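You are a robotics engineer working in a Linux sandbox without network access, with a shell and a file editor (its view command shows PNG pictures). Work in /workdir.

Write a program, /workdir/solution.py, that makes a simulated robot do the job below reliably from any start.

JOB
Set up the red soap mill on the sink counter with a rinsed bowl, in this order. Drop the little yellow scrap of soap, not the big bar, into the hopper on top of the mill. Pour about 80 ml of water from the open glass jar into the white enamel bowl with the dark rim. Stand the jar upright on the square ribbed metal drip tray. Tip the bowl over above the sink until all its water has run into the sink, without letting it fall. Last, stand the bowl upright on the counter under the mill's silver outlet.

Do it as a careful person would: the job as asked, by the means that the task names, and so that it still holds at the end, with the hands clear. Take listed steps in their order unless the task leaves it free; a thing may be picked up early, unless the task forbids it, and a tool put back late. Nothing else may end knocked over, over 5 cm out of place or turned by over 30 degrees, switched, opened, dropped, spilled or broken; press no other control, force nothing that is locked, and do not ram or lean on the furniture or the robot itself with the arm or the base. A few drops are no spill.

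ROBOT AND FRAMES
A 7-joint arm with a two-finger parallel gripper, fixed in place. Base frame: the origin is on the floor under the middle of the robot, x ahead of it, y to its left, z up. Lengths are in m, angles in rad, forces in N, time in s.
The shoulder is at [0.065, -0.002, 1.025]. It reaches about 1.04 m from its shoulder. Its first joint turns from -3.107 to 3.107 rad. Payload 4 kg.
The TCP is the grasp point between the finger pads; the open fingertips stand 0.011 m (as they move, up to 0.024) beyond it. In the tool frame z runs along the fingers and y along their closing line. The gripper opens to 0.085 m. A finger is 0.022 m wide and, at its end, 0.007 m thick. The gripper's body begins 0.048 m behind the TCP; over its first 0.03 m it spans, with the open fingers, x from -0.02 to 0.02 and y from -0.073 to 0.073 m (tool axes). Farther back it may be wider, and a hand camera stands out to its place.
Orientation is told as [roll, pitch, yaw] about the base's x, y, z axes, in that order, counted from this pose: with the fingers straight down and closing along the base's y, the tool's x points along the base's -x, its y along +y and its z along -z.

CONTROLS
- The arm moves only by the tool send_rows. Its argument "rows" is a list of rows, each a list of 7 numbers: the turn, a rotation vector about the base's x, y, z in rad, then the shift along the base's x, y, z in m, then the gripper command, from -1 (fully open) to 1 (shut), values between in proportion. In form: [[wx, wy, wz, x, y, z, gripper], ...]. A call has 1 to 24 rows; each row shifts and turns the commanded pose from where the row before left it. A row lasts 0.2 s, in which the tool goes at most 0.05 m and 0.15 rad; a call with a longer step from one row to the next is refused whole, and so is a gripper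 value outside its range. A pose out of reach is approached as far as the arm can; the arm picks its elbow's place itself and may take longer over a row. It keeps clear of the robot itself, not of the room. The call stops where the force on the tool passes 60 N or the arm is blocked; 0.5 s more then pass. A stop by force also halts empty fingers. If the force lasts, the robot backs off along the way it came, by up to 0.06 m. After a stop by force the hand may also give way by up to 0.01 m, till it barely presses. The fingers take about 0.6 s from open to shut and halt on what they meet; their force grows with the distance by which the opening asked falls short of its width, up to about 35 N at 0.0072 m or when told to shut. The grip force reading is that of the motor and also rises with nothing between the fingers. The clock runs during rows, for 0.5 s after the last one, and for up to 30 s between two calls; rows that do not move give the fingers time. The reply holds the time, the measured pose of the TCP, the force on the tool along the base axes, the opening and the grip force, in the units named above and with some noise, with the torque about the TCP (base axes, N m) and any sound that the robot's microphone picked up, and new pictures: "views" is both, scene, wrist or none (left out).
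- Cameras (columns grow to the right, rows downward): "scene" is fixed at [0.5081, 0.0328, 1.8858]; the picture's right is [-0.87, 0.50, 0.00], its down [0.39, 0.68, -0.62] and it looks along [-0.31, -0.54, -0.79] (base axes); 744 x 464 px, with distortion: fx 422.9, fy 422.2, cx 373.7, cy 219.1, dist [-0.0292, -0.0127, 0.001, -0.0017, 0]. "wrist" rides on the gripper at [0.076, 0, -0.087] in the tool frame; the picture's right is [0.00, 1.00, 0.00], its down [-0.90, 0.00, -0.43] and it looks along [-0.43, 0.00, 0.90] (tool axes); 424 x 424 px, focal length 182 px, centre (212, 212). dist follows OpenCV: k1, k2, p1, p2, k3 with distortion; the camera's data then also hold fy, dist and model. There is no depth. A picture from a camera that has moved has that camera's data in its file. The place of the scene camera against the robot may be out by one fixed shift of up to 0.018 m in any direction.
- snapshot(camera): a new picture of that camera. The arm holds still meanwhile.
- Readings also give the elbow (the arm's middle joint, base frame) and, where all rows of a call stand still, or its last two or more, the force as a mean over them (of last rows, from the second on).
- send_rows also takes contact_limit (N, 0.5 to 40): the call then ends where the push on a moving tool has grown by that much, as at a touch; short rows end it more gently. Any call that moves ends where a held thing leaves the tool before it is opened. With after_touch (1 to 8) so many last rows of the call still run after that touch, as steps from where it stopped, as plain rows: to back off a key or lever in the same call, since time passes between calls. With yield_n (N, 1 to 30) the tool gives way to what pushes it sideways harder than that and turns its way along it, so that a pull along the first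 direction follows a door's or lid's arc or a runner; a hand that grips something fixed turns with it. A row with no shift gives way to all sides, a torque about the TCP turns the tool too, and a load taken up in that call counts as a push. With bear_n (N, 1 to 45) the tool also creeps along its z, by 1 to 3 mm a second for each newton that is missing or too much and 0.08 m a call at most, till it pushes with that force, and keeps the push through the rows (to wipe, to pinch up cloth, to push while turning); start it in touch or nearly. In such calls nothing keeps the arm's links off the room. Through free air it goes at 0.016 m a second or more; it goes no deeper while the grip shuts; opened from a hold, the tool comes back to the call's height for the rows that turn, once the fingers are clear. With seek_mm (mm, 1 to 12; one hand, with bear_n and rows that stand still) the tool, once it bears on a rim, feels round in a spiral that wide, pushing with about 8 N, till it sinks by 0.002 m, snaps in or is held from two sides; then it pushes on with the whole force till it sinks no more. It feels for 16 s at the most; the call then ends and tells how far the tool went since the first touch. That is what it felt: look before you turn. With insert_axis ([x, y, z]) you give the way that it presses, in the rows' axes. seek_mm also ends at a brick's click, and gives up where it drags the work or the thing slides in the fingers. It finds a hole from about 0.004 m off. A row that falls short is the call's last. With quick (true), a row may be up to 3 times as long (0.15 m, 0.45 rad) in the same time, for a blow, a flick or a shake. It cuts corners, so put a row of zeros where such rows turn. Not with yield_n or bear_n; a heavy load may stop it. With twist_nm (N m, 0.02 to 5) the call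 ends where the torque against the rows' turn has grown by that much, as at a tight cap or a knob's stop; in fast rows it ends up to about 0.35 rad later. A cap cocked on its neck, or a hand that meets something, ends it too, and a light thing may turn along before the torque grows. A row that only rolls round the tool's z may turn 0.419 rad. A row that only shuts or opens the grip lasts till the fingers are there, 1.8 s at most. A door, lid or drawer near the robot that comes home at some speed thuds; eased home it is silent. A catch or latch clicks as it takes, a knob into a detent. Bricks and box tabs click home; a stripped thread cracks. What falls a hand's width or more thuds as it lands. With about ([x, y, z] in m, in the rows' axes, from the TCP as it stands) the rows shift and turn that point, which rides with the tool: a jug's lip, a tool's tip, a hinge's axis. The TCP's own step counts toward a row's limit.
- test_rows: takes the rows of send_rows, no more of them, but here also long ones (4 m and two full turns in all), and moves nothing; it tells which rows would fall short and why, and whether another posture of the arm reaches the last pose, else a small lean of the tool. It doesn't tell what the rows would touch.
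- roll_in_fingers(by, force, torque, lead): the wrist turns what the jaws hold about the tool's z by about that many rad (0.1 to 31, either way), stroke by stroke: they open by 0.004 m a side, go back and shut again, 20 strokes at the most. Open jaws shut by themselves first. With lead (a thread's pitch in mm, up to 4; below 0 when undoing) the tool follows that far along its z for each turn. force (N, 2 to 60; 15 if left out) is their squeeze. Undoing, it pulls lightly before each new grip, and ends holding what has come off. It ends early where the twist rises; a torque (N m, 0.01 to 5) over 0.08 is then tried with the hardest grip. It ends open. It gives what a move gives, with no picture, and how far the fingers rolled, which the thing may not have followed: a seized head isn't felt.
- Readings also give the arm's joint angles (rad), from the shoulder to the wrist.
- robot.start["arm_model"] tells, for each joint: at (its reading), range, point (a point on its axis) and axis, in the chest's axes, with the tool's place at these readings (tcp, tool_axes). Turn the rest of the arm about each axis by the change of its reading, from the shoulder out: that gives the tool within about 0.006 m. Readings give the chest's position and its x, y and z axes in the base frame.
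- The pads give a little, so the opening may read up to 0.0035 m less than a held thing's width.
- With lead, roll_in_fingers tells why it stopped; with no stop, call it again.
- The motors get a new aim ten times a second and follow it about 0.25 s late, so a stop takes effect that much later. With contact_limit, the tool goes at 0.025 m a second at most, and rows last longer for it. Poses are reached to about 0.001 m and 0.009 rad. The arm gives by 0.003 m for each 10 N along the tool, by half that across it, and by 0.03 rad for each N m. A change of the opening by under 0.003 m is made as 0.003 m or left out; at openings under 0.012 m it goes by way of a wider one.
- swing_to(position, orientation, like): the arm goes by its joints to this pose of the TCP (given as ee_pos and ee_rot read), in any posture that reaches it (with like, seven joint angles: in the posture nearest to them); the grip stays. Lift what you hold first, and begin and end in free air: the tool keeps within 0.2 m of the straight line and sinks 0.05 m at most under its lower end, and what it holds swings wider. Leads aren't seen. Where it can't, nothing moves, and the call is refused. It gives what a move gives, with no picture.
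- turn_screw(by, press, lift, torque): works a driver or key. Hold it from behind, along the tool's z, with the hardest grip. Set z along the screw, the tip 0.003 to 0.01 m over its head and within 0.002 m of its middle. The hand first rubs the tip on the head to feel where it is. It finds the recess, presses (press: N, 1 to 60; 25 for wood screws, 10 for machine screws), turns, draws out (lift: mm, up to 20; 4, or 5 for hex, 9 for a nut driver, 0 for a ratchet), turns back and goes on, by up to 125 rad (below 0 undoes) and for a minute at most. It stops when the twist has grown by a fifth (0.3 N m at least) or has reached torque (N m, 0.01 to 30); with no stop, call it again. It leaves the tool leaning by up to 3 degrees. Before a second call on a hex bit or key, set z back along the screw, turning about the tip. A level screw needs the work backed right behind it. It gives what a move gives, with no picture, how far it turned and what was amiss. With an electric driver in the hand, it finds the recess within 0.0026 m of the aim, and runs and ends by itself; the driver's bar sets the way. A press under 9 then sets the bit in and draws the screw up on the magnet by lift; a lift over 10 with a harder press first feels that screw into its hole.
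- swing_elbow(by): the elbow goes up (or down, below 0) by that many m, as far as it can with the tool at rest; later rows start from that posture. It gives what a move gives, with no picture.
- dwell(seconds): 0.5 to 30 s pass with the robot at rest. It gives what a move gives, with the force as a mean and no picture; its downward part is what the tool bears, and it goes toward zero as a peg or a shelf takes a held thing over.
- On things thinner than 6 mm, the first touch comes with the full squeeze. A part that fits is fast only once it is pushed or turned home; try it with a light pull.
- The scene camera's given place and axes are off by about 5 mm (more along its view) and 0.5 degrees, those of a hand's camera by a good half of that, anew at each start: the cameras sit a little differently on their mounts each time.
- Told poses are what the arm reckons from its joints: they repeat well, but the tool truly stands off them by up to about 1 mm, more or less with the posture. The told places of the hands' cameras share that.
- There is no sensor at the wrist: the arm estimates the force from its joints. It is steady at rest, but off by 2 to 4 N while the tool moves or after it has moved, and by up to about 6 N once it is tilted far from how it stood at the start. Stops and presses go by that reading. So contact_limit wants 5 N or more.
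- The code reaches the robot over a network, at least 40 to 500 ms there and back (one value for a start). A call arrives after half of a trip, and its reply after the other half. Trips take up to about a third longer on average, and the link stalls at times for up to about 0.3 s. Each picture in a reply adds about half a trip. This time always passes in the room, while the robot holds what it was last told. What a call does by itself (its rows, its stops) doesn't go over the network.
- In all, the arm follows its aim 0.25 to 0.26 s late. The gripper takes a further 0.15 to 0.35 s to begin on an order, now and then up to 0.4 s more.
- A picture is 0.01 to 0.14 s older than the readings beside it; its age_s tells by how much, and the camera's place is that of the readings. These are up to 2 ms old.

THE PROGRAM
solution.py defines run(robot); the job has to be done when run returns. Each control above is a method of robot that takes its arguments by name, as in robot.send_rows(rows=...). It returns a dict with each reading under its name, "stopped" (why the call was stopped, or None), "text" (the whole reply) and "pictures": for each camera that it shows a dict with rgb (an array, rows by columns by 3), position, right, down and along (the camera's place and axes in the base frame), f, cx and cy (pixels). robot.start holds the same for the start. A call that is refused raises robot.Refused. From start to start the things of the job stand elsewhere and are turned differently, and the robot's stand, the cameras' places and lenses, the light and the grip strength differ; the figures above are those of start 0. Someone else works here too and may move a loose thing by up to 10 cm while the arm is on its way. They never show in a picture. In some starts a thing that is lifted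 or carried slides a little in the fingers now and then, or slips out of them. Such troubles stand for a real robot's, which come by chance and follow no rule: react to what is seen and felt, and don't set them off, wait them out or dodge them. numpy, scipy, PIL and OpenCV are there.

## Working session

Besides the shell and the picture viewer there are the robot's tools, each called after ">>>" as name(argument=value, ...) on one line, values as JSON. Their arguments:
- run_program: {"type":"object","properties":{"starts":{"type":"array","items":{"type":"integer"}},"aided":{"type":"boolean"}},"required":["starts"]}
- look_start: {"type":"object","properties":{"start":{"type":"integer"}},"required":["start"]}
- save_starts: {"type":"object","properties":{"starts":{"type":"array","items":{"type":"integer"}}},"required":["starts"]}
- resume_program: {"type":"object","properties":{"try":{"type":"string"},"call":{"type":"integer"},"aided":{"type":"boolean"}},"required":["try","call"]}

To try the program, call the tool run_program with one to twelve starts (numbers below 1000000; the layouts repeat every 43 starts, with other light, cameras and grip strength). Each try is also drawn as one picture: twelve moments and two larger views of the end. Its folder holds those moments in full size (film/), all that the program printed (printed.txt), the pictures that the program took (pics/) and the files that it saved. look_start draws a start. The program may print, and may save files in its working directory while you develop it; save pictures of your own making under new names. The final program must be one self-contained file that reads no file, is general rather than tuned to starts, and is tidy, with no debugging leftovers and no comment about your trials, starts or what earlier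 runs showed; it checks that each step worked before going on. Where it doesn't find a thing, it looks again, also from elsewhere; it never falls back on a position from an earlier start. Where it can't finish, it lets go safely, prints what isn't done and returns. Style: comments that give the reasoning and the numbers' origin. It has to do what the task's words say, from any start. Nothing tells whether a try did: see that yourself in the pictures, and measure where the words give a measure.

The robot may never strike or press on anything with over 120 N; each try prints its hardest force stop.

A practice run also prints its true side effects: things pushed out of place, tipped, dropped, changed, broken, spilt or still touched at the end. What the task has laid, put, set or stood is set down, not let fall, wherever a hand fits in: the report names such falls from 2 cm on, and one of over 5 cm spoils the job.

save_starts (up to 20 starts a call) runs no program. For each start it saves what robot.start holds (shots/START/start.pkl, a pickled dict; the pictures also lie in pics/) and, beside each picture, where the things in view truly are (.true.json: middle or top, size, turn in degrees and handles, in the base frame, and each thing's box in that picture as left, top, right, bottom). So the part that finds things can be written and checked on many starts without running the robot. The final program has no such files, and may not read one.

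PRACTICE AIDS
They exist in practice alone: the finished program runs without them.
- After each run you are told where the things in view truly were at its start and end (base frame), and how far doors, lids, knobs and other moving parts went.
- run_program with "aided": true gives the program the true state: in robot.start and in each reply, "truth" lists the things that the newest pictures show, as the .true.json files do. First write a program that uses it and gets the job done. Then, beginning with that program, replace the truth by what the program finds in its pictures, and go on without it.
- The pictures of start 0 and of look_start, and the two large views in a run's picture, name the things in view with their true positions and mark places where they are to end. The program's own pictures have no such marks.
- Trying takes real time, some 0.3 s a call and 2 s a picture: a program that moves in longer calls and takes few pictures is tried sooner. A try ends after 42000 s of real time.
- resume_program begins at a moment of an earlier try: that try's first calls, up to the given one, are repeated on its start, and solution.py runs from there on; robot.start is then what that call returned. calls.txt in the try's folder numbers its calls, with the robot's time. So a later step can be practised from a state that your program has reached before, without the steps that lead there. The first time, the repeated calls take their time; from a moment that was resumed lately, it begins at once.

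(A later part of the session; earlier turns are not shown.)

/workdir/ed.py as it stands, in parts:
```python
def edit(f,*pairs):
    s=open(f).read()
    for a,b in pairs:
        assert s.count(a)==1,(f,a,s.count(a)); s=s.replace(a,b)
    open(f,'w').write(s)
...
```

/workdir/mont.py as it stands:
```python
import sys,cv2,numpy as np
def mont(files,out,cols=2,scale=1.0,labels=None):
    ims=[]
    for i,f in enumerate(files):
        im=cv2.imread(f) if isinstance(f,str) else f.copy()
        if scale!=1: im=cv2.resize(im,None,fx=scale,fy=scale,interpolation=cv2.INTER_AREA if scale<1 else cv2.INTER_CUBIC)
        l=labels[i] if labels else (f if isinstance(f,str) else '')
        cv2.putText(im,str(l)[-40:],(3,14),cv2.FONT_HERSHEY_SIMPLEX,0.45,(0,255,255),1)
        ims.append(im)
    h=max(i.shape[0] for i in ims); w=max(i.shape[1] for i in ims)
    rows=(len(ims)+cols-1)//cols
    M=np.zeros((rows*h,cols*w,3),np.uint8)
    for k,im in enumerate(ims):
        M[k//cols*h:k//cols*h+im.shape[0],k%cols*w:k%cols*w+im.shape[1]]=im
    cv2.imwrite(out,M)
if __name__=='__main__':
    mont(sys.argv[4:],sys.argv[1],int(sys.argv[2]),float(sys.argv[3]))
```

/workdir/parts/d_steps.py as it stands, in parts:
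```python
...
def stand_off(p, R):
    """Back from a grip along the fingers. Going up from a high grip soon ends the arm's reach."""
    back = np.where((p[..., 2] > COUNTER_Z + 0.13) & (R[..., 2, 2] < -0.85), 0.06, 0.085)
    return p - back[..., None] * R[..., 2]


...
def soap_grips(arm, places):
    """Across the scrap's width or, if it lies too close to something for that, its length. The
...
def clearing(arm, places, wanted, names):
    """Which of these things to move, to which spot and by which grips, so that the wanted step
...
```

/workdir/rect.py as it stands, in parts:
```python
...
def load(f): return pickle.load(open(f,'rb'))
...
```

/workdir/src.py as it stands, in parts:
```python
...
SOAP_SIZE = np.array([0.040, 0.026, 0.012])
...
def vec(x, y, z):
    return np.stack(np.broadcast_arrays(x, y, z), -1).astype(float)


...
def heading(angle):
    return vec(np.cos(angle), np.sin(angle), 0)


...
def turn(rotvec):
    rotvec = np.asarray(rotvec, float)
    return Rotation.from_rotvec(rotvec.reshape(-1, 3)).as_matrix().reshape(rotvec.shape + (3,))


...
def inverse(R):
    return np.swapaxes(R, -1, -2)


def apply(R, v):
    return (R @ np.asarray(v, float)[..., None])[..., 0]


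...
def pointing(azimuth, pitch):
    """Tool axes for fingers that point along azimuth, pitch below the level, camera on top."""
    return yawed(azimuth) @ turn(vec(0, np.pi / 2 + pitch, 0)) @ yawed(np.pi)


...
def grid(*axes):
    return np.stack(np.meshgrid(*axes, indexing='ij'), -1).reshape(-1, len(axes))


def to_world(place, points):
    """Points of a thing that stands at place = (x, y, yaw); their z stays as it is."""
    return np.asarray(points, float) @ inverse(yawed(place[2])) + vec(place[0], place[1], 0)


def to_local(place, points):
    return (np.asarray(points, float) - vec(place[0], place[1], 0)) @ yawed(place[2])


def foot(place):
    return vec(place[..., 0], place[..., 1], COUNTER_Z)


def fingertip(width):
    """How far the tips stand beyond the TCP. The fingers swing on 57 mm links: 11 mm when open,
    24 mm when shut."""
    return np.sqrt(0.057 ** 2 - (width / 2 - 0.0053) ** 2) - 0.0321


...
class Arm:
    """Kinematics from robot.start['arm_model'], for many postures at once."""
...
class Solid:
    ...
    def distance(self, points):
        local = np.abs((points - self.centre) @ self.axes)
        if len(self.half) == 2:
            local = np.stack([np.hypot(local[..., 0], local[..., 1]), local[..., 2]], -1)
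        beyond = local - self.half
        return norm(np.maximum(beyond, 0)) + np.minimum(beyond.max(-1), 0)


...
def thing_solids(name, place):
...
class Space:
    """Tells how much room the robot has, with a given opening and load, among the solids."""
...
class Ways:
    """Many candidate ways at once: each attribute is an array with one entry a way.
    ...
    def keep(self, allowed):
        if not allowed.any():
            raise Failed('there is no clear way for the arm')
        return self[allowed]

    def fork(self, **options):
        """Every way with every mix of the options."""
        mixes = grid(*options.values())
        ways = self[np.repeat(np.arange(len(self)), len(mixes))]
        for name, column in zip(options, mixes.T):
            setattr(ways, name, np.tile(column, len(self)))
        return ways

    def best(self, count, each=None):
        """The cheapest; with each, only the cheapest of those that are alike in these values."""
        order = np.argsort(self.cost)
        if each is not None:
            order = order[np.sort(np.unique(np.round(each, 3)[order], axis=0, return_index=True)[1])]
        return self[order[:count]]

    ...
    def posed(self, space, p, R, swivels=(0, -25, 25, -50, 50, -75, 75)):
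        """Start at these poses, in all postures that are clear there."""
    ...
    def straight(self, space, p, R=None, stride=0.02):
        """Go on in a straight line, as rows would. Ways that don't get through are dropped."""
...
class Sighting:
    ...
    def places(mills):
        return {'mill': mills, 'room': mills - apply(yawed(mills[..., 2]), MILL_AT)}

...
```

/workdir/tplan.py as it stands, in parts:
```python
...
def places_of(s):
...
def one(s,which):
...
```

```bash
cd /workdir && cat t114.py tplan.py mock.py ed.py dev_log.py dev_truth.py; ls runs/016_start114 | head -50
```

```text
from tsee import *
from tplan import places_of
d='runs/016_start114'; V=[pickle.load(open(f,'rb')) for f in sorted(glob.glob(d+'/v*.pkl'))]; arm=S.Arm(pickle.load(open(d+'/start.pkl','rb')))
T=places_of(28); P=V[-1]['places']
for k in P: print(k,S.to_local(T['mill'],S.foot(P[k]))[:2].round(4),S.to_local(T['mill'],S.foot(T[k]))[:2].round(4),np.degrees([P[k][2]-T['mill'][2],T[k][2]-T['mill'][2]]).round(1),V[-1]['errors'].get(k))
w=S.soap_grips(arm,T); print(len(w),w.opening,np.degrees(w.pitch),np.degrees(w.skew),w.cost)
mont([np.ascontiguousarray(v['rgb'][...,::-1]) for v in V[:2]],'v/a.png',2,1.2)
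import sys,time,pickle,numpy as np
import src as S, lay
np.set_printoptions(precision=2,suppress=True,linewidth=170)
def places_of(s):
    t=lay.truth(s)
    if 'soap end' not in t: t={**lay.truth(s+43 if s+43<60 else s),**t}
    o,F,yaw=lay.frame(t); a=np.radians(yaw)
    pl=lambda p,y:np.array([p[0],p[1],y])
    P=dict(room=pl(o+F@[-0.72,-0.15,0],a),mill=pl(o,a),pusher=pl(o+F@[-0.03,0.14,0],a))
    for k,n in (('soap','soap end'),('jar','glass jar'),('bowl','enamel bowl'),('tray','drip tray')):
        if n in t: P[k]=pl(lay.P(t[n]),np.radians(t[n]['yaw']))
    return P
def one(s,which):
    st=pickle.load(open(f'shots/{s}/start.pkl','rb')); arm=S.Arm(st); P=places_of(s); out='%2d'%s; yaw=P['room'][2]
    D=lambda a:int(round(np.degrees(S.wrap(a-yaw))))
    if 's' in which and 'soap' in P:
        t=time.time()
        try:
            w=S.soap_grips(arm,P); n=len(w); w=w.best(1); out+=' soap n%3d c%.1f p%3d o%d'%(n,w.cost[0],np.degrees(w.pitch[0]),w.opening[0]*1000)
            d=S.soap_drops(S.Ways.one(hold_p=w.hold_p[0],hold_R=w.hold_R[0]),arm,P,w.size[0]).best(1); out+=' drop c%.1f az%3d p%2d'%(d.cost[0],np.degrees(d.azimuth[0]),np.degrees(d.pitch[0]))
        except S.Failed as e:
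            out+=' SOAP FAIL '
            try: n,sp,_=S.clearing(arm,P,S.soap_grips,['jar','bowl']); out+=' clear %s %s'%(n,S.to_local(P['mill'],sp)[:2]); P[n]=sp
            except S.Failed: out+=' NO CLEARING'
        out+=' %.0fs |'%(time.time()-t)
    P.pop('soap',None)
    if 'j' in which:
        t=time.time()
        try:
            w=S.jar_ways(arm,P); n=len(w); w=w.best(1); out+=' jar n%3d c%4.1f az%4d h%.2f pour%4d/%+d tray%4d zmax%.2f'%(n,w.cost[0],D(w.azimuth[0]),w.height[0],D(w.toward[0]),w.side[0],D(w.facing[0]),w.route_p[0,3:,2].max())
        except S.Failed as e:
            out+=' JAR FAIL '
            try: n,sp,_=S.clearing(arm,P,S.jar_ways,['jar','bowl']); out+=' clear %s %s'%(n,S.to_local(P['mill'],sp)[:2]); P[n]=sp
            except S.Failed: out+=' NO CLEARING'
        out+=' %.0fs |'%(time.time()-t)
    P['jar']=P['tray']
    if 'b' in which:
        t=time.time()
        try:
            w=S.bowl_ways(arm,P); n=len(w); w=w.best(1); out+=' bowl n%3d c%4.1f at%4d p%3d tip%4d x%.2f put%4d'%(n,w.cost[0],D(w.at[0]),np.degrees(w.pitch[0]),D(w.toward[0]),w.sink_x[0],D(w.facing[0]))
        except S.Failed as e: out+=' BOWL FAIL '+str(e)
        out+=' %.0fs'%(time.time()-t)
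    return out
if __name__=='__main__':
    from multiprocessing import Pool
    ss=eval(sys.argv[2])
    with Pool(2) as p:
        for o in p.starmap(one,[(s,sys.argv[1]) for s in ss]): print(o)
"""Kinematic stand-in for the robot: tests the job's logic and planning offline, with perfect eyes."""
import sys,time,pickle,io,contextlib,traceback,numpy as np
import src as S
from tplan import places_of
from scipy.spatial.transform import Rotation as Rot
class Mock:
    class Refused(Exception): pass
    def __init__(s,n,P):
        s.start=pickle.load(open(f'shots/{n}/start.pkl','rb')); s.arm=S.Arm(s.start); s.q=np.array(s.start['joint angles']); s.P=P; s.w=0.085; s.held=None; s.calls=0; s.travel=0; s.minroom=1
    def reply(s):
        p,R,_,_=s.arm.forward(s.q[None]); s.p,s.R=p[0],R[0]; s.calls+=1
        return {'joint angles':s.q.copy(),'ee_pos':s.p,'ee_rot':Rot.from_matrix(s.R@S.TOOL_DOWN).as_euler('xyz'),'width':s.w,'stopped':None,'mean force':[0,0,0]}
    def swing_to(s,position,orientation,like): s.travel+=np.abs(s.q-like).max(); s.q=np.array(like); return s.reply()
    def dwell(s,seconds): return s.reply()
    def send_rows(s,rows,**kw):
        s.reply(); p,R=s.p,s.R
        for r in rows:
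            assert np.linalg.norm(r[:3])<=0.15 and np.linalg.norm(r[3:6])<=0.05
            for k in range(3):
                p=p+np.array(r[3:6])/3; R=S.turn(np.array(r[:3])/3)@R; s.q=s.arm.track(s.q[None],p[None],R[None])[0]
            if s.arm.limit_room(s.q[None])[0]<0.02: print('LIMIT',s.q)
        s.reply(); w=(1-rows[-1][6])*0.085/2
        if s.held and w>s.size:
            if s.held!='soap' or (s.p+s.R@s.hp)[2]<1: s.P[s.held]=(s.p+s.R@s.hp)*[1,1,0]
            s.held=None
        elif not s.held and w<s.w-0.003:
            for n,sizes,h,rr in (('soap',(0.04,0.026),0.02,0.025),('jar',(0.064,),0.11,0.05),('bowl',(0.003,),0.06,0.07)):
                for size in sizes:
                    if n in s.P and w<size<s.w and (n!='soap' or abs(w+0.01-size)<0.002) and np.linalg.norm(S.foot(s.P[n])+h*S.UP-s.p)<rr:
                        s.held,s.size=n,size; s.hp=s.R.T@(S.foot(s.P.pop(n))-s.p)
        s.w=s.size if s.held else w
        return s.reply()
class Eyes:
    def __init__(s,robot,motion): s.robot,s.places,s.first_looks,s.l=robot,{},[],0.08
    def calibrate_wrist(s,p): s.first_looks.append(1)
    def find_room(s,p): s.places['room']=s.robot.P['room']; s.places['mill']=s.robot.P['mill']
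    def look(s,cams,names,*a): s.places.update({n:s.robot.P[n].copy() for n in names if n in s.robot.P})
    def view(s,c): return None
    def note(s,n,p,e): s.places[n]=p
    def in_hand(s,v,name,hp,hR): return (hp,hR) if s.robot.held==name else None
    def water_level(s,v,hp,hR,low,high): return 0.062 if low==0.045 else 0.027
    def soap_in_hopper(s): return True
S.Eyes=Eyes
def shaken(P,rng):
    """move one loose thing by up to 10 cm to a free place"""
    n=rng.choice(['soap','jar','bowl']); r={'soap':0.024,'jar':0.033,'bowl':0.062}[n]
    for _ in range(200):
        p=P[n]+S.heading(rng.uniform(0,7))*rng.uniform(0.04,0.1); l=S.to_local(P['room'],S.foot(p))
        pts=S.foot(p)+np.arange(0.005,{'soap':0.012,'jar':0.17,'bowl':0.06}[n],0.01)[:,None]*S.UP
        if l[1]>r and l[0]>0.27+r and all(so.distance(pts).min()>r+0.005 for k,v in P.items() if k not in(n,'room') for so in S.thing_solids(k,v)):
            P[n]=p; return n
def one(n,seed=None):
    P=places_of(n); P.setdefault('soap',S.to_world(P['mill'],[-0.2,-0.1,0])); tag=''
    if seed is not None: tag=shaken(P,np.random.default_rng(seed*100+n))
    m=Mock(n,P); t=time.process_time(); o=io.StringIO()
    with contextlib.redirect_stdout(o):
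        try: S.run(m)
        except Exception: print(traceback.format_exc()[-700:])
    return '%2d %s calls %d swing %.0f cpu %.0f | '%(n,tag,m.calls,m.travel,time.process_time()-t)+o.getvalue().strip().replace('\n',' / ')[:900]
def _one(a): return one(*a)
if __name__=='__main__':
    from multiprocessing import Pool
    with Pool(2) as p:
        for o in p.imap(_one,[(n,int(sys.argv[2]) if len(sys.argv)>2 else None) for n in eval(sys.argv[1])]): print(o,flush=True)
def edit(f,*pairs):
    s=open(f).read()
    for a,b in pairs:
        assert s.count(a)==1,(f,a,s.count(a)); s=s.replace(a,b)
    open(f,'w').write(s)
def between(f,a,b,new):
    s=open(f).read(); assert s.count(a)==1,(f,a,s.count(a)); i=s.index(a); j=s.index(b,i+1) if b else len(s); open(f,'w').write(s[:i]+new+s[j:])
# ---- development only: logging of calls and pictures
import pickle as _pk, time as _time, sys as _sys, traceback as _tb
np.set_printoptions(precision=4, suppress=True, linewidth=170)
class _Tap:
    def __init__(s, robot):
        s.r=robot; s.start=robot.start; s.Refused=robot.Refused; s.last=robot.start; s.n=0; s.k=0; s.job=None; s.log=[]
        _pk.dump(dict(robot.start), open('start.pkl','wb'))
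    def __getattr__(s, name):
        f=getattr(s.r,name)
        def call(**kw):
            s.n+=1; who='>'.join(x.name for x in _tb.extract_stack()[:-1] if x.filename.endswith('solution.py') and x.name not in('run','_run'))
            try: r=f(**kw)
            except s.r.Refused as e: print('  REFUSED',s.n,name,who,e); raise
            if 'ee_pos' in r:
                s.last=r; s.log.append((s.n,name,who,kw,{k:v for k,v in r.items() if k!='pictures'}))
                if r.get('stopped'): print('  STOP',s.n,who,r['stopped'],r['force'])
                if 'sound' in r.get('text','').lower() or 'heard' in r.get('text','').lower(): print('  TEXT',s.n,who,[l for l in r['text'].split('\n') if 'sound' in l.lower() or 'heard' in l.lower()])
            for cam,p in r.get('pictures',{}).items():
                j=s.job; d=dict(p); d.update(cam=cam,who=who,call=s.n,truth=r.get('truth'),reading={k:s.last.get(k) for k in('ee_pos','ee_rot','width','joint angles','t')},
                    places=dict(j.places),mounts=dict(j.eyes.mounts),errors=dict(j.eyes.errors),wanted=list(j.wanted),held=j.held,hold=(j.hold_p,j.hold_R))
                _pk.dump(d,open('v%03d.pkl'%s.k,'wb')); s.k+=1
            return r
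        return call
_run=run; _init=Job.__init__
def _job_init(self,robot):
    robot.job=self; self.places={}; self.held=self.hold_p=self.hold_R=None; _init(self,robot)
Job.__init__=_job_init
def run(robot):
    tap=_Tap(robot); t=_time.process_time()
    try: _run(tap)
    finally:
        _pk.dump(tap.log,open('log.pkl','wb')); print('calls',tap.n,'pictures',tap.k,'t',tap.last['t'],'cpu %.0f'%(_time.process_time()-t))
# ---- development only: compare what the eyes hold with the truth (aided runs)
_NAMES={'soap':'soap end','jar':'glass jar','bowl':'enamel bowl','tray':'drip tray'}
_ml=Job.measure_level
def _measure(self,*a):
    l=_ml(self,*a); print('  level %.1f call %d'%((l or 0)*1000,self.motion.robot.n)); return l
Job.measure_level=_measure
_pt=pouring_tilt
def pouring_tilt(level):
    t=_pt(level); print('  goal %.1f tilt %.1f'%(level*1000,np.degrees(t))); return t
_look=Job.look
def _look2(self,*a):
    b=dict(self.places); r=_look(self,*a)
    if r and len(b)>2:
        print('  change at call',self.motion.robot.n,[(n,'gone' if n not in self.places else 'new' if n not in b else round(1000*norm(self.places[n][:2]-b[n][:2]))) for n in sorted({*b,*self.places}) if n not in b or n not in self.places or norm(self.places[n][:2]-b[n][:2])>MOVED])
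    return r
Job.look=_look2
_ch=Job.check_hold
def _ch2(self):
    b=self.hold_p,self.hold_R; r=_ch(self)
    if b[0] is self.hold_p: print('  unseen in hand',self.held,'call',self.motion.robot.n)
    elif r: print('  slid',self.held,'call',self.motion.robot.n,((self.hold_p-b[0])*1000).round(1),np.degrees(turn_between(b[1],self.hold_R)).round(1))
    return r
Job.check_hold=_ch2
calls.txt
film
film.png
log.pkl
pics
printed.txt
solution.py
start.pkl
v000.pkl
v001.pkl
v002.pkl
v003.pkl
v004.pkl
v005.pkl
v006.pkl
v007.pkl
v008.pkl
v009.pkl
v010.pkl
```

```bash
cd /workdir && export OMP_NUM_THREADS=1 OPENBLAS_NUM_THREADS=1 && cat tsee.py | head -60; cat > t114.py <<'E'
from tsee import *
from tplan import places_of
d='runs/016_start114'; V=[pickle.load(open(f,'rb')) for f in sorted(glob.glob(d+'/v*.pkl'))]; arm=S.Arm(pickle.load(open(d+'/start.pkl','rb')))
P=V[-1]['places']
for k in P: print(k,S.to_local(P['mill'],S.foot(P[k]))[:2].round(4),np.degrees(P[k][2]-P['mill'][2]).round(1),V[-1]['errors'].get(k))
print([ (v['cam'],v['who'][-30:]) for v in V])
print([s for s in range(43) if 'soap' not in places_of(s)])
mont([np.ascontiguousarray(v['rgb'][...,::-1]) for v in V if v['cam']=='wrist'][:4],'v/a.png',2,1.5)
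E
python3 t114.py
```

```text
"""offline data for the perception"""
import glob,pickle,re,os,time,numpy as np,cv2
import src as S
from lib import Rof
from mont import mont
np.set_printoptions(precision=4,suppress=True,linewidth=170)
NAMES={'soap':'soap end','jar':'glass jar','bowl':'enamel bowl','tray':'drip tray'}
def tool(r): return np.array(r['ee_pos']),Rof(r)
def true_places(truth,base):
    P={k:v for k,v in base.items() if k in('room','mill','pusher','tray')}; t={x['name']:x for x in truth or []}
    for k,n in NAMES.items():
        if n in t:
            p=t[n].get('centre',t[n].get('top')); P[k]=S.vec(p[0],p[1],np.radians(t[n]['yaw'])*(k in('soap','tray')))
    return P,t
def oldcal(st):
    from cal import fit,SEG
    return fit(st['pictures']['wrist']['rgb'].mean(2),SEG[[0,1]])[0]
class Run:
    def __init__(s,d):
        from tplan import places_of
        s.d=d; s.st=pickle.load(open(d+'/start.pkl','rb')); s.arm=S.Arm(s.st); s.n=int(re.findall(r'start(\d+)',d)[0]); s.base=places_of(s.n%43)
        s.V=[pickle.load(open(f,'rb')) for f in sorted(glob.glob(d+'/v*.pkl'))]; s.mount=S.mount_from([(S.View(v,[]),S.SHAPES['pads'],*tool(r)) for v,r in [(s.st['pictures']['wrist'],s.st)]+[(v,v['reading']) for v in s.V[:4] if v['cam']=='wrist']],(0.0025,0.003),(6,3,1.5)); s.smount=None
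    def scene_mount(s):
        if s.smount is None:
            P,t=true_places(s.V[0]['truth']+s.V[1]['truth']+s.V[2]['truth'],s.base); s.smount=np.zeros(6); w=s.view(3)
            s.smount=S.mount_from([(w,S.SHAPES[n],*S.standing(np.r_[P[n],0])) for n in P],(0.012,0.008),(8,4,2,1.5))
        return s.smount
    def view(s,i,load=True):
        v=s.V[i]; r=v['reading']
        B=s.arm.balls(np.array(r['joint angles']),r['width'])
        if load and v['held']:
            p,R=tool(r); L=S.LOAD_BALLS[v['held']]; B=np.vstack([B,np.c_[p+(v['hold'][0]+L[:,:3]@v['hold'][1].T)@R.T,L[:,3]]])
        return S.View(v,B,s.mount if v['cam']=='wrist' else s.scene_mount())
def dirs(pat): return [d for p in pat.split(',') for d in sorted(glob.glob('runs/'+p+('' if 'start' in p else '*'))) if os.path.exists(d+'/start.pkl')]
def runs(pat): return [Run(d) for d in dirs(pat)]
def draw(view,rgb,match,p,R,k=2):
    im=cv2.resize(np.ascontiguousarray(rgb[...,::-1]),None,fx=k,fy=k,interpolation=cv2.INTER_CUBIC); e=match.edges(p[None],R[None])[0]; i=0
    for part,pr in match.parts:
        for j in range(pr.shape[2]):
            for sd in range(pr.shape[1]):
                uv=(view.project(p+(pr[0,sd,j]+pr[1,sd,j])/2@R.T)+0.5)*k
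                if np.abs(uv).max()<3000: cv2.circle(im,tuple(np.int32(uv)),1,(0,255,0) if e[i]>0.4 else (255,0,255),-1)
            i+=1
    return im
mill [0. 0.] 0.0 None
room [-0.72 -0.15] 0.0 None
jar [-0.19  0.05] -0.1 0.0017222625000000002
tray [-0.24  0.27] -2.0 0.005720505657890627
pusher [-0.03  0.14] 0.1 0.004237411598437502
soap [-0.03  0.05] 36.3 0.005720505657890627
bowl [-0.34  0.05] 0.0 0.0031388234062500013
[('wrist', 'rvey>_look2>look>look>snapshot'), ('wrist', 'rvey>_look2>look>look>snapshot'), ('scene', 'rvey>_look2>look>look>snapshot'), ('wrist', 'over>_look2>look>look>snapshot'), ('scene', 'over>_look2>look>look>snapshot'), ('wrist', 'over>_look2>look>look>snapshot'), ('scene', 'over>_look2>look>look>snapshot'), ('wrist', 'over>_look2>look>look>snapshot'), ('scene', 'over>_look2>look>look>snapshot'), ('wrist', 'over>_look2>look>look>snapshot'), ('scene', 'over>_look2>look>look>snapshot')]
[28]
```

View /workdir/v/a.png

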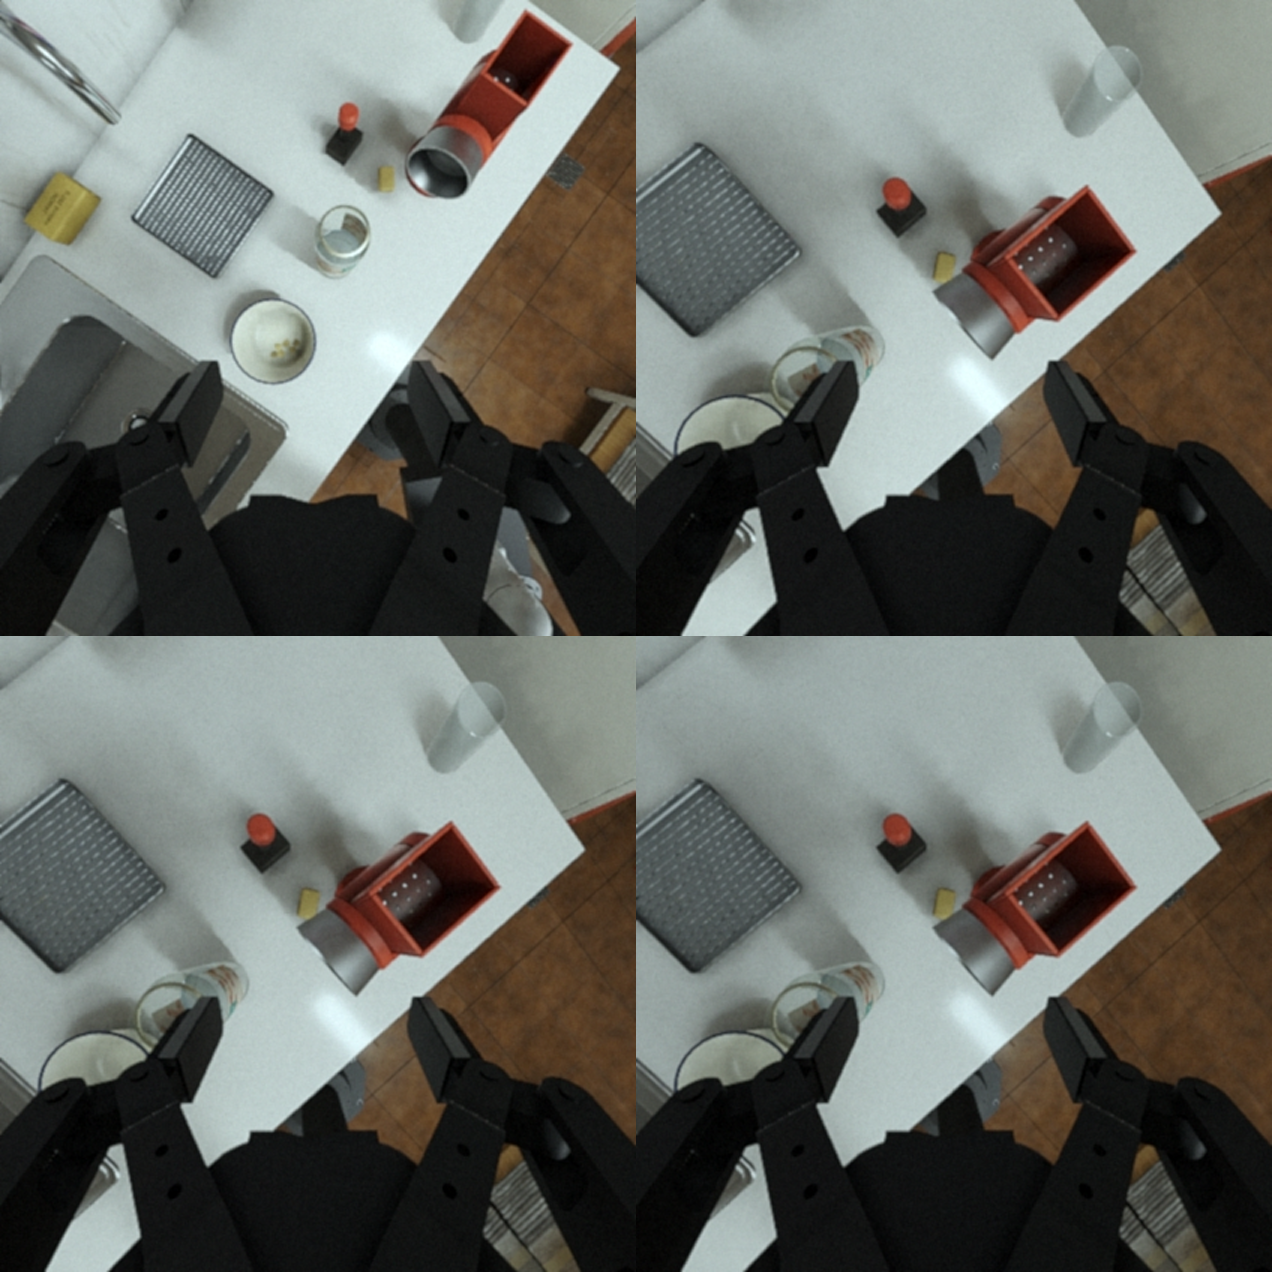

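```bash
cd /workdir && export OMP_NUM_THREADS=1 OPENBLAS_NUM_THREADS=1 && python3 - <<'E'
from ed import *
edit('tplan.py',("    return P\n","    if s==28: P['soap']=np.array([0.153,-0.742,np.radians(-98)])\n    return P\n"))
E
cat > t114.py <<'E'
from tsee import *
from tplan import places_of
L=[]
for s in range(43):
    P=places_of(s); L.append((s,*(S.to_local(P['mill'],S.foot(P['soap']))[:2]*1000).round().astype(int),int(np.degrees(P['soap'][2]-P['mill'][2]))%180))
print(' '.join('%d:(%d,%d,%d)'%l for l in sorted(L,key=lambda l:l[1])))
d='runs/016_start114'; arm=S.Arm(pickle.load(open(d+'/start.pkl','rb'))); P=places_of(28)
def search(places,quarter,opening,skews,pitches,offs,leans):
    place=places['soap']
    ways=S.Ways.one(opening=opening,size=S.SOAP_SIZE[1-quarter]).fork(half=[0,np.pi],skew=np.radians(skews),pitch=np.radians(pitches),off=offs,lean=np.radians(leans))
    along=place[2]+ways.half+ways.skew
    ways.grip_R=S.turn(ways.lean[:,None]*S.heading(along+quarter*np.pi/2))@S.pointing(along+quarter*np.pi/2,ways.pitch)
    tip,cos,sin=S.fingertip(ways.size),np.cos(ways.pitch),np.sin(ways.pitch)
    ways.grip_p=S.foot(place)-S.apply(ways.grip_R,S.vec(-0.008*cos,0,tip-0.005))+ways.off[:,None]*S.heading(along+quarter*np.pi/2)
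    ways.grip_p[:,2]=S.COUNTER_Z+0.0015+tip*sin+0.011*np.abs(cos)+np.abs(np.sin(ways.lean))*0.015
    sp=S.Space(arm,places,opening,without='soap')
    # hand only
    far=np.zeros((len(ways),7,3)); far[:,1]=[0,0,3];far[:,3]=[0,0,3.4];far[:,5]=[0,0,3.7]
    room=sp.room(far,ways.grip_p,ways.grip_R); ways.room=room
    o=np.argsort(-room)[:4]; print(' hand only',[(round(room[i]*1000,1),int(np.degrees(ways.half[i])),round(np.degrees(ways.skew[i])),round(np.degrees(ways.pitch[i])),ways.off[i],round(np.degrees(ways.lean[i]))) for i in o])
    try:
        ways=ways.keep(room>0.003)
        ways=ways.posed(S.Space(arm,places,opening),S.stand_off(ways.grip_p,ways.grip_R),ways.grip_R)
        ways=ways.straight(sp,ways.grip_p,stride=0.008); w=ways.best(4,each=np.c_[ways.half,ways.skew,ways.pitch,ways.off,ways.lean])
        print('  full',[(round(w.room[i]*1000,1),int(np.degrees(w.half[i])),round(np.degrees(w.skew[i])),round(np.degrees(w.pitch[i])),w.off[i],round(np.degrees(w.lean[i]))) for i in range(len(w))])
    except S.Failed: print('  none')
for drop in ([],['jar'],['jar','bowl'],['pusher']):
  Q={k:v for k,v in P.items() if k not in drop}; print(drop)
  for q,o,sk in ((0,0.058,range(-40,41,5)),(1,0.06,range(-15,16,5))):
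    search(Q,q,o,list(sk),np.arange(15,150,7.5),[0,-0.008,0.008] if q==0 else [0],[0])
E
python3 t114.py | sed 's/np.float64//g'
```

```text
39:(-317,-129,76) 22:(-303,-127,28) 9:(-278,71,68) 6:(-252,54,92) 23:(-250,91,22) 21:(-249,-45,100) 37:(-245,-133,126) 5:(-240,11,114) 15:(-233,16,145) 24:(-232,-88,146) 3:(-218,-74,177) 11:(-213,-93,85) 40:(-201,-131,36) 29:(-198,-124,70) 4:(-191,-88,29) 27:(-175,46,56) 13:(-170,-3,49) 16:(-165,-74,26) 35:(-164,-79,126) 25:(-127,-86,85) 0:(-120,-75,163) 31:(-117,28,173) 30:(-112,152,117) 34:(-102,51,147) 26:(-100,-129,96) 41:(-99,133,174) 32:(-98,90,74) 12:(-95,-33,148) 38:(-91,-13,50) 19:(-79,-125,13) 33:(-79,50,89) 42:(-79,88,160) 8:(-54,-95,138) 28:(-33,53,37) 1:(-23,-101,107) 18:(22,-121,1) 17:(37,-98,84) 36:(40,-94,83) 2:(41,-78,67) 10:(62,-105,72) 20:(105,-136,157) 7:(121,-54,150) 14:(131,-61,11)
[]
 hand only [((-3.0), 0, 40, 112, (0.008), 0), ((-3.2), 0, 25, 120, (0.008), 0), ((-4.1), 0, 35, 112, (0.008), 0), ((-5.2), 0, 30, 120, (-0.008), 0)]
  none
 hand only [((1.1), 0, -10, 120, (0.0), 0), ((-0.2), 0, -5, 120, (0.0), 0), ((-2.0), 0, -15, 120, (0.0), 0), ((-4.5), 0, 0, 120, (0.0), 0)]
  none
['jar']
 hand only [((-3.0), 0, 40, 112, (0.008), 0), ((-3.2), 0, 25, 120, (0.008), 0), ((-4.1), 0, 35, 112, (0.008), 0), ((-5.2), 0, 15, 120, (0.0), 0)]
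  none
 hand only [((1.1), 0, -10, 120, (0.0), 0), ((-0.2), 0, -5, 120, (0.0), 0), ((-2.0), 0, -15, 120, (0.0), 0), ((-4.5), 0, 0, 120, (0.0), 0)]
  none
['jar', 'bowl']
 hand only [((-3.0), 0, 40, 112, (0.008), 0), ((-3.2), 0, 25, 120, (0.008), 0), ((-4.1), 0, 35, 112, (0.008), 0), ((-5.2), 0, 15, 120, (0.0), 0)]
  none
 hand only [((1.1), 0, -10, 120, (0.0), 0), ((-0.2), 0, -5, 120, (0.0), 0), ((-2.0), 0, -15, 120, (0.0), 0), ((-4.5), 0, 0, 120, (0.0), 0)]
  none
['pusher']
 hand only [((1.3), 0, 40, 120, (0.008), 0), ((0.8), 0, 35, 120, (0.008), 0), ((-0.4), 0, 30, 120, (0.008), 0), ((-1.2), 0, 40, 120, (0.0), 0)]
  none
 hand only [((17.4), 180, -5, 38, (0.0), 0), ((15.8), 180, 0, 38, (0.0), 0), ((14.6), 180, -10, 38, (0.0), 0), ((14.2), 0, -5, 128, (0.0), 0)]
  none
```

```bash
cd /workdir && export OMP_NUM_THREADS=1 OPENBLAS_NUM_THREADS=1 && python3 - <<'E' | sed 's/np.float64//g'
s=open('t114.py').read()
s=s[:s.index('for drop in')].replace("print(' '.join","(' '.join")
exec(s)
print('shoulder local',S.to_local(P['mill'],arm.shoulder))
for drop in ([],['jar']):
  Q={k:v for k,v in P.items() if k not in drop}; print(drop)
  for o,lean in ((0.056,[0]),(0.056,[-10,10]),(0.056,[-20,20]),(0.001,[0]),(0.001,[-20,20,-40,40])):
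    print(o,lean); search(Q,0,o,list(range(-90,90,10)),np.arange(22.5,150,7.5),[0],lean)
E
```

```text
shoulder local [-0.49 -0.54  1.02]
[]
0.056 [0]
 hand only [((1.6), 0, 80, 120, (0.0), 0), ((-4.0), 0, 70, 120, (0.0), 0), ((-4.5), 180, -90, 120, (0.0), 0), ((-5.2), 0, 30, 120, (0.0), 0)]
  none
0.056 [-10, 10]
 hand only [((0.8), 0, 10, 112, (0.0), -10), ((0.2), 0, 60, 120, (0.0), -10), ((-0.1), 180, -90, 112, (0.0), 10), ((-0.9), 0, 20, 112, (0.0), -10)]
  none
0.056 [-20, 20]
 hand only [((8.4), 0, 70, 128, (0.0), -20), ((4.0), 0, 10, 105, (0.0), -20), ((2.7), 180, -80, 105, (0.0), 20), ((2.3), 180, -90, 135, (0.0), -20)]
  none
0.001 [0]
 hand only [((2.4), 180, -10, 38, (0.0), 0), ((2.3), 180, -10, 30, (0.0), 0), ((1.6), 0, -70, 30, (0.0), 0), ((1.6), 0, 80, 120, (0.0), 0)]
  none
0.001 [-20, 20, -40, 40]
 hand only [((10.6), 0, 30, 135, (0.0), 40), ((9.4), 0, -70, 98, (0.0), -40), ((8.1), 0, 70, 128, (0.0), -20), ((8.1), 0, 50, 128, (0.0), -40)]
  none
['jar']
0.056 [0]
 hand only [((1.6), 0, 80, 120, (0.0), 0), ((1.0), 180, -60, 135, (0.0), 0), ((-1.4), 0, -60, 38, (0.0), 0), ((-2.8), 0, -50, 30, (0.0), 0)]
  none
0.056 [-10, 10]
 hand only [((4.4), 0, -40, 38, (0.0), -10), ((3.7), 0, -30, 38, (0.0), -10), ((3.7), 0, -40, 30, (0.0), -10), ((1.3), 180, -40, 135, (0.0), 10)]
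  full [((4.4), 0, -40, 38, (0.0), -10), ((3.7), 0, -40, 30, (0.0), -10), ((3.7), 0, -30, 38, (0.0), -10)]
0.056 [-20, 20]
 hand only [((8.4), 0, 70, 128, (0.0), -20), ((4.9), 0, -30, 30, (0.0), -20), ((4.9), 0, -20, 30, (0.0), -20), ((4.0), 0, 10, 105, (0.0), -20)]
  full [((4.9), 0, -20, 30, (0.0), -20), ((4.9), 0, -30, 30, (0.0), -20)]
0.001 [0]
 hand only [((6.5), 0, -60, 30, (0.0), 0), ((2.4), 180, -10, 38, (0.0), 0), ((2.3), 180, -10, 30, (0.0), 0), ((1.6), 0, -70, 30, (0.0), 0)]
  none
0.001 [-20, 20, -40, 40]
 hand only [((14.9), 0, 80, 135, (0.0), -40), ((13.1), 0, 60, 128, (0.0), -40), ((13.0), 180, 20, 82, (0.0), 40), ((12.9), 180, 10, 90, (0.0), 40)]
  full [((11.5), 0, -40, 30, (0.0), -20), ((4.9), 180, -80, 135, (0.0), -40), ((11.5), 0, -30, 30, (0.0), -20), ((5.7), 0, -70, 30, (0.0), 40)]
```

```bash
cd /workdir && export OMP_NUM_THREADS=1 OPENBLAS_NUM_THREADS=1 && cat > tsoap.py <<'E'
"""how often is there a grip on a scrap that has been moved at random?"""
import sys,time,pickle,numpy as np, src as S
from tplan import places_of
def case(n,seed):
    P=places_of(n); rng=np.random.default_rng(seed*100+n)
    if seed==0: return P
    while True:
        p=P['soap']+S.heading(rng.uniform(0,7))*rng.uniform(0.04,0.1); p[2]=rng.uniform(0,3.14); l=S.to_local(P['room'],S.foot(p))
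        pts=S.to_world(p,S.grid((-.02,0,.02),(-.013,0,.013),(0.916,)))
        if l[1]>0.02 and l[0]>0.3 and all(so.distance(pts).min()>0.005 for k,v in P.items() if k not in('soap','room') for so in S.thing_solids(k,v)):
            P['soap']=p; return P
def one(a):
    n,seed=a; arm=S.Arm(pickle.load(open(f'shots/{n}/start.pkl','rb'))); P=case(n,seed); t=time.time()
    try: w=S.soap_grips(arm,P); r='ok%d'%(w.opening[0]*1000)
    except S.Failed:
        try: r='clear_'+S.clearing(arm,P,S.soap_grips,['jar','bowl'])[0]
        except S.Failed: r='FAIL'
    return n,seed,r,(S.to_local(P['mill'],S.foot(P['soap']))[:2]*1000).round().astype(int).tolist(),int(np.degrees(P['soap'][2]-P['mill'][2]))%180,round(time.time()-t)
if __name__=='__main__':
    from multiprocessing import Pool
    from collections import Counter
    with Pool(2) as p: R=p.map(one,[(n,s) for s in eval(sys.argv[1]) for n in range(43)],1)
    print(Counter(r[2] for r in R)); print([r for r in R if r[2]=='FAIL']); pickle.dump(R,open('tsoap.pkl','wb'))
E
time python3 tsoap.py "range(11)"
```

```text
Counter({'ok50': 289, 'ok60': 71, 'FAIL': 48, 'clear_jar': 29, 'ok42': 26, 'ok58': 10})
[(28, 0, 'FAIL', [-33, 53], 37, 11), (2, 1, 'FAIL', [95, -28], 43, 12), (14, 1, 'FAIL', [176, -43], 167, 8), (28, 1, 'FAIL', [20, 96], 33, 9), (31, 1, 'FAIL', [-54, 70], 50, 8), (32, 1, 'FAIL', [-82, 127], 1, 11), (41, 1, 'FAIL', [-65, 227], 135, 8), (0, 2, 'FAIL', [-54, -30], 140, 10), (7, 2, 'FAIL', [174, -32], 164, 9), (14, 2, 'FAIL', [128, 7], 58, 9), (28, 2, 'FAIL', [18, 96], 45, 9), (0, 3, 'FAIL', [-67, -24], 23, 11), (14, 3, 'FAIL', [117, 21], 45, 9), (32, 3, 'FAIL', [-63, 46], 99, 10), (34, 3, 'FAIL', [-58, 4], 144, 8), (38, 3, 'FAIL', [-69, 81], 41, 9), (42, 3, 'FAIL', [-39, 77], 136, 10), (7, 4, 'FAIL', [103, -2],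 41, 10), (12, 4, 'FAIL', [-56, 26], 164, 10), (18, 4, 'FAIL', [74, -51], 43, 11), (20, 4, 'FAIL', [147, -80], 155, 10), (28, 4, 'FAIL', [32, 92], 66, 9), (32, 4, 'FAIL', [-51, 31], 65, 10), (41, 4, 'FAIL', [-34, 188], 42, 8), (14, 5, 'FAIL', [219, -59], 119, 8), (30, 5, 'FAIL', [-71, 190], 161, 10), (32, 5, 'FAIL', [-75, 32], 135, 10), (42, 5, 'FAIL', [0, 101], 41, 10), (14, 6, 'FAIL', [107, -22], 7, 8), (20, 6, 'FAIL', [145, -81], 136, 12), (0, 7, 'FAIL', [-68, 6], 16, 11), (32, 7, 'FAIL', [-68, 54], 23, 10), (7, 8, 'FAIL', [196, -106], 122, 10), (12, 8, 'FAIL', [-70, 27], 161, 9), (7, 9, 'FAIL', [150, -86], 146, 10), (12, 9, 'FAIL', [-60, -12], 118, 10), (14, 9, 'FAIL', [174, -45], 155, 9), (20, 9, 'FAIL', [188, -118], 30, 12), (31, 9, 'FAIL', [-68, -17], 57, 9), (32, 9, 'FAIL', [-61, 21], 56, 11), (38, 9, 'FAIL', [-101, 39], 114, 10), (41, 9, 'FAIL', [-10, 92], 88, 9), (7, 10, 'FAIL', [146, 31], 160, 11), (10, 10, 'FAIL', [110, -18], 169, 11), (14, 10, 'FAIL', [160, 12], 15, 9), (20, 10, 'FAIL', [156, -58], 155, 11), (32, 10, 'FAIL', [-34, 63], 128, 11), (41, 10, 'FAIL', [-45, 74], 45, 9)]
real	4m30.761s
user	8m48.566s
sys	0m6.393s
```

```bash
cd /workdir && export OMP_NUM_THREADS=1 OPENBLAS_NUM_THREADS=1 && grep -h "change at" runs/01[0-6]*/printed.txt | grep -E "'soap', [0-9]{2}" | head -20; grep -l "change at.*'soap', [0-9][0-9]" runs/01[2-6]*/printed.txt | wc -l; ls -d runs/01[2-6]* | wc -l; cat > tsoap2.py <<'E'
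from tsoap import *
def search(arm,places,opening,skews,pitches,offs,leans,top=False):
    place=places['soap']
    ways=S.Ways.one(opening=opening,size=min(opening,0.035)).fork(skew=np.radians(skews),pitch=np.radians(pitches),off=offs,lean=np.radians(leans))
    along=place[2]+ways.skew
    ways.grip_R=S.turn(ways.lean[:,None]*S.heading(along))@S.pointing(along,ways.pitch)
    tip,cos,sin=S.fingertip(ways.size),np.cos(ways.pitch),np.sin(ways.pitch)
    if top:
        c=S.grid((-.011,.011),(-.007,.007),(tip[0],))@S.inverse(ways.grip_R); low=c[np.arange(len(c)),c[...,2].argmin(1)]
        ways.grip_p=S.foot(place)+0.012*S.UP-low+ways.off[:,None]*S.heading(along)
    else:
        ways.grip_p=S.foot(place)-S.apply(ways.grip_R,S.vec(-0.008*cos,0,tip-0.005))+ways.off[:,None]*S.heading(along)
        ways.grip_p[:,2]=S.COUNTER_Z+0.0015+(tip*sin+0.011*np.abs(cos))*np.cos(ways.lean)+np.abs(np.sin(ways.lean))*0.02
    sp=S.Space(arm,places,opening,without='soap')
    far=np.zeros((len(ways),7,3)); far[:,1]=[0,0,3];far[:,3]=[0,0,3.4];far[:,5]=[0,0,3.7]
    ways.room=sp.room(far,ways.grip_p,ways.grip_R)
    try:
        ways=ways.keep(ways.room>0.003)
        ways=ways.posed(S.Space(arm,places,opening,without='soap'),S.stand_off(ways.grip_p,ways.grip_R),ways.grip_R,swivels=(0,-40,40))
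        ways=ways.straight(sp,ways.grip_p,stride=0.012); return int(ways.room.max()*1000)
    except S.Failed: return 0
def two(r):
    n,seed=r[:2]; arm=S.Arm(pickle.load(open(f'shots/{n}/start.pkl','rb'))); P=case(n,seed); out=[]
    Q={k:v for k,v in P.items() if k!='jar'}
    for a in ((0.056,range(0,360,10),(30,37,45,60,75,90,105,120,135),[0],[0]),(0.056,range(0,360,10),(30,37,45,60,75,90,105,120,135),[0,-0.01],[0,-12,12]),(0.001,range(0,360,15),(22,30,37,45,60,75,90,105,120,135),[0],[0,-20,20,-40,40,-60,60],True)):
        out.append(search(arm,P,*a) or -search(arm,Q,*a))
    return r[3],r[4],out
if __name__=='__main__':
    from multiprocessing import Pool
    R=[r for r in pickle.load(open('tsoap.pkl','rb')) if r[2]=='FAIL']
    with Pool(2) as p: O=p.map(two,R,1)
    print('; '.join('%d,%d,%d:%s'%(*o[0],o[1],o[2]) for o in sorted(O))); print((np.array([o[2] for o in O])==0).sum(0))
E
time python3 tsoap2.py
```

```text
  change at call 16 [('soap', 74)]
  change at call 16 [('soap', 58)]
2
28
-101,39,114:[-10, 6, 14]; -82,127,1:[0, 6, 14]; -75,32,135:[-8, -13, 3]; -71,190,161:[0, 21, 31]; -70,27,161:[-3, -10, 8]; -69,81,41:[3, 11, 18]; -68,-17,57:[5, 10, 18]; -68,6,16:[0, 10, 17]; -68,54,23:[-10, -18, 3]; -67,-24,23:[9, 12, 19]; -65,227,135:[10, 16, 9]; -63,46,99:[-8, -14, -22]; -61,21,56:[0, -9, 8]; -60,-12,118:[0, 9, 17]; -58,4,144:[0, 6, 14]; -56,26,164:[0, -8, 8]; -54,-30,140:[6, 14, 20]; -54,70,50:[-5, 10, 20]; -51,31,65:[0, -9, -15]; -45,74,45:[0, -9, -7]; -39,77,136:[0, 7, 14]; -34,63,128:[0, -9, -14]; -34,188,42:[0, 0, 5]; -33,53,37:[0, -7, -8]; -10,92,88:[0, 0, -4]; 0,101,41:[0, 0, 0]; 18,96,45:[0, 0, 0]; 20,96,33:[0, 0, 0]; 32,92,66:[0, 0, 0]; 74,-51,43:[8, 16, 21]; 95,-28,43:[0, 4, 21]; 103,-2,41:[0, 3, 8]; 107,-22,7:[0, 6, 21]; 110,-18,169:[0, 6, 19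]; 117,21,45:[0, 0, 0]; 128,7,58:[0, 0, 0]; 145,-81,136:[10, 22, 24]; 146,31,160:[0, 0, 0]; 147,-80,155:[10, 21, 21]; 150,-86,146:[7, 20, 19]; 156,-58,155:[0, 8, 12]; 160,12,15:[0, 0, 0]; 174,-45,155:[0, 0, 0]; 174,-32,164:[0, 0, 0]; 176,-43,167:[0, 0, 0]; 188,-118,30:[9, 14, 5]; 196,-106,122:[0, 6, 0]; 219,-59,119:[0, 0, 0]
[32 14 13]
real	0m7.370s
user	0m13.710s
sys	0m0.446s
```

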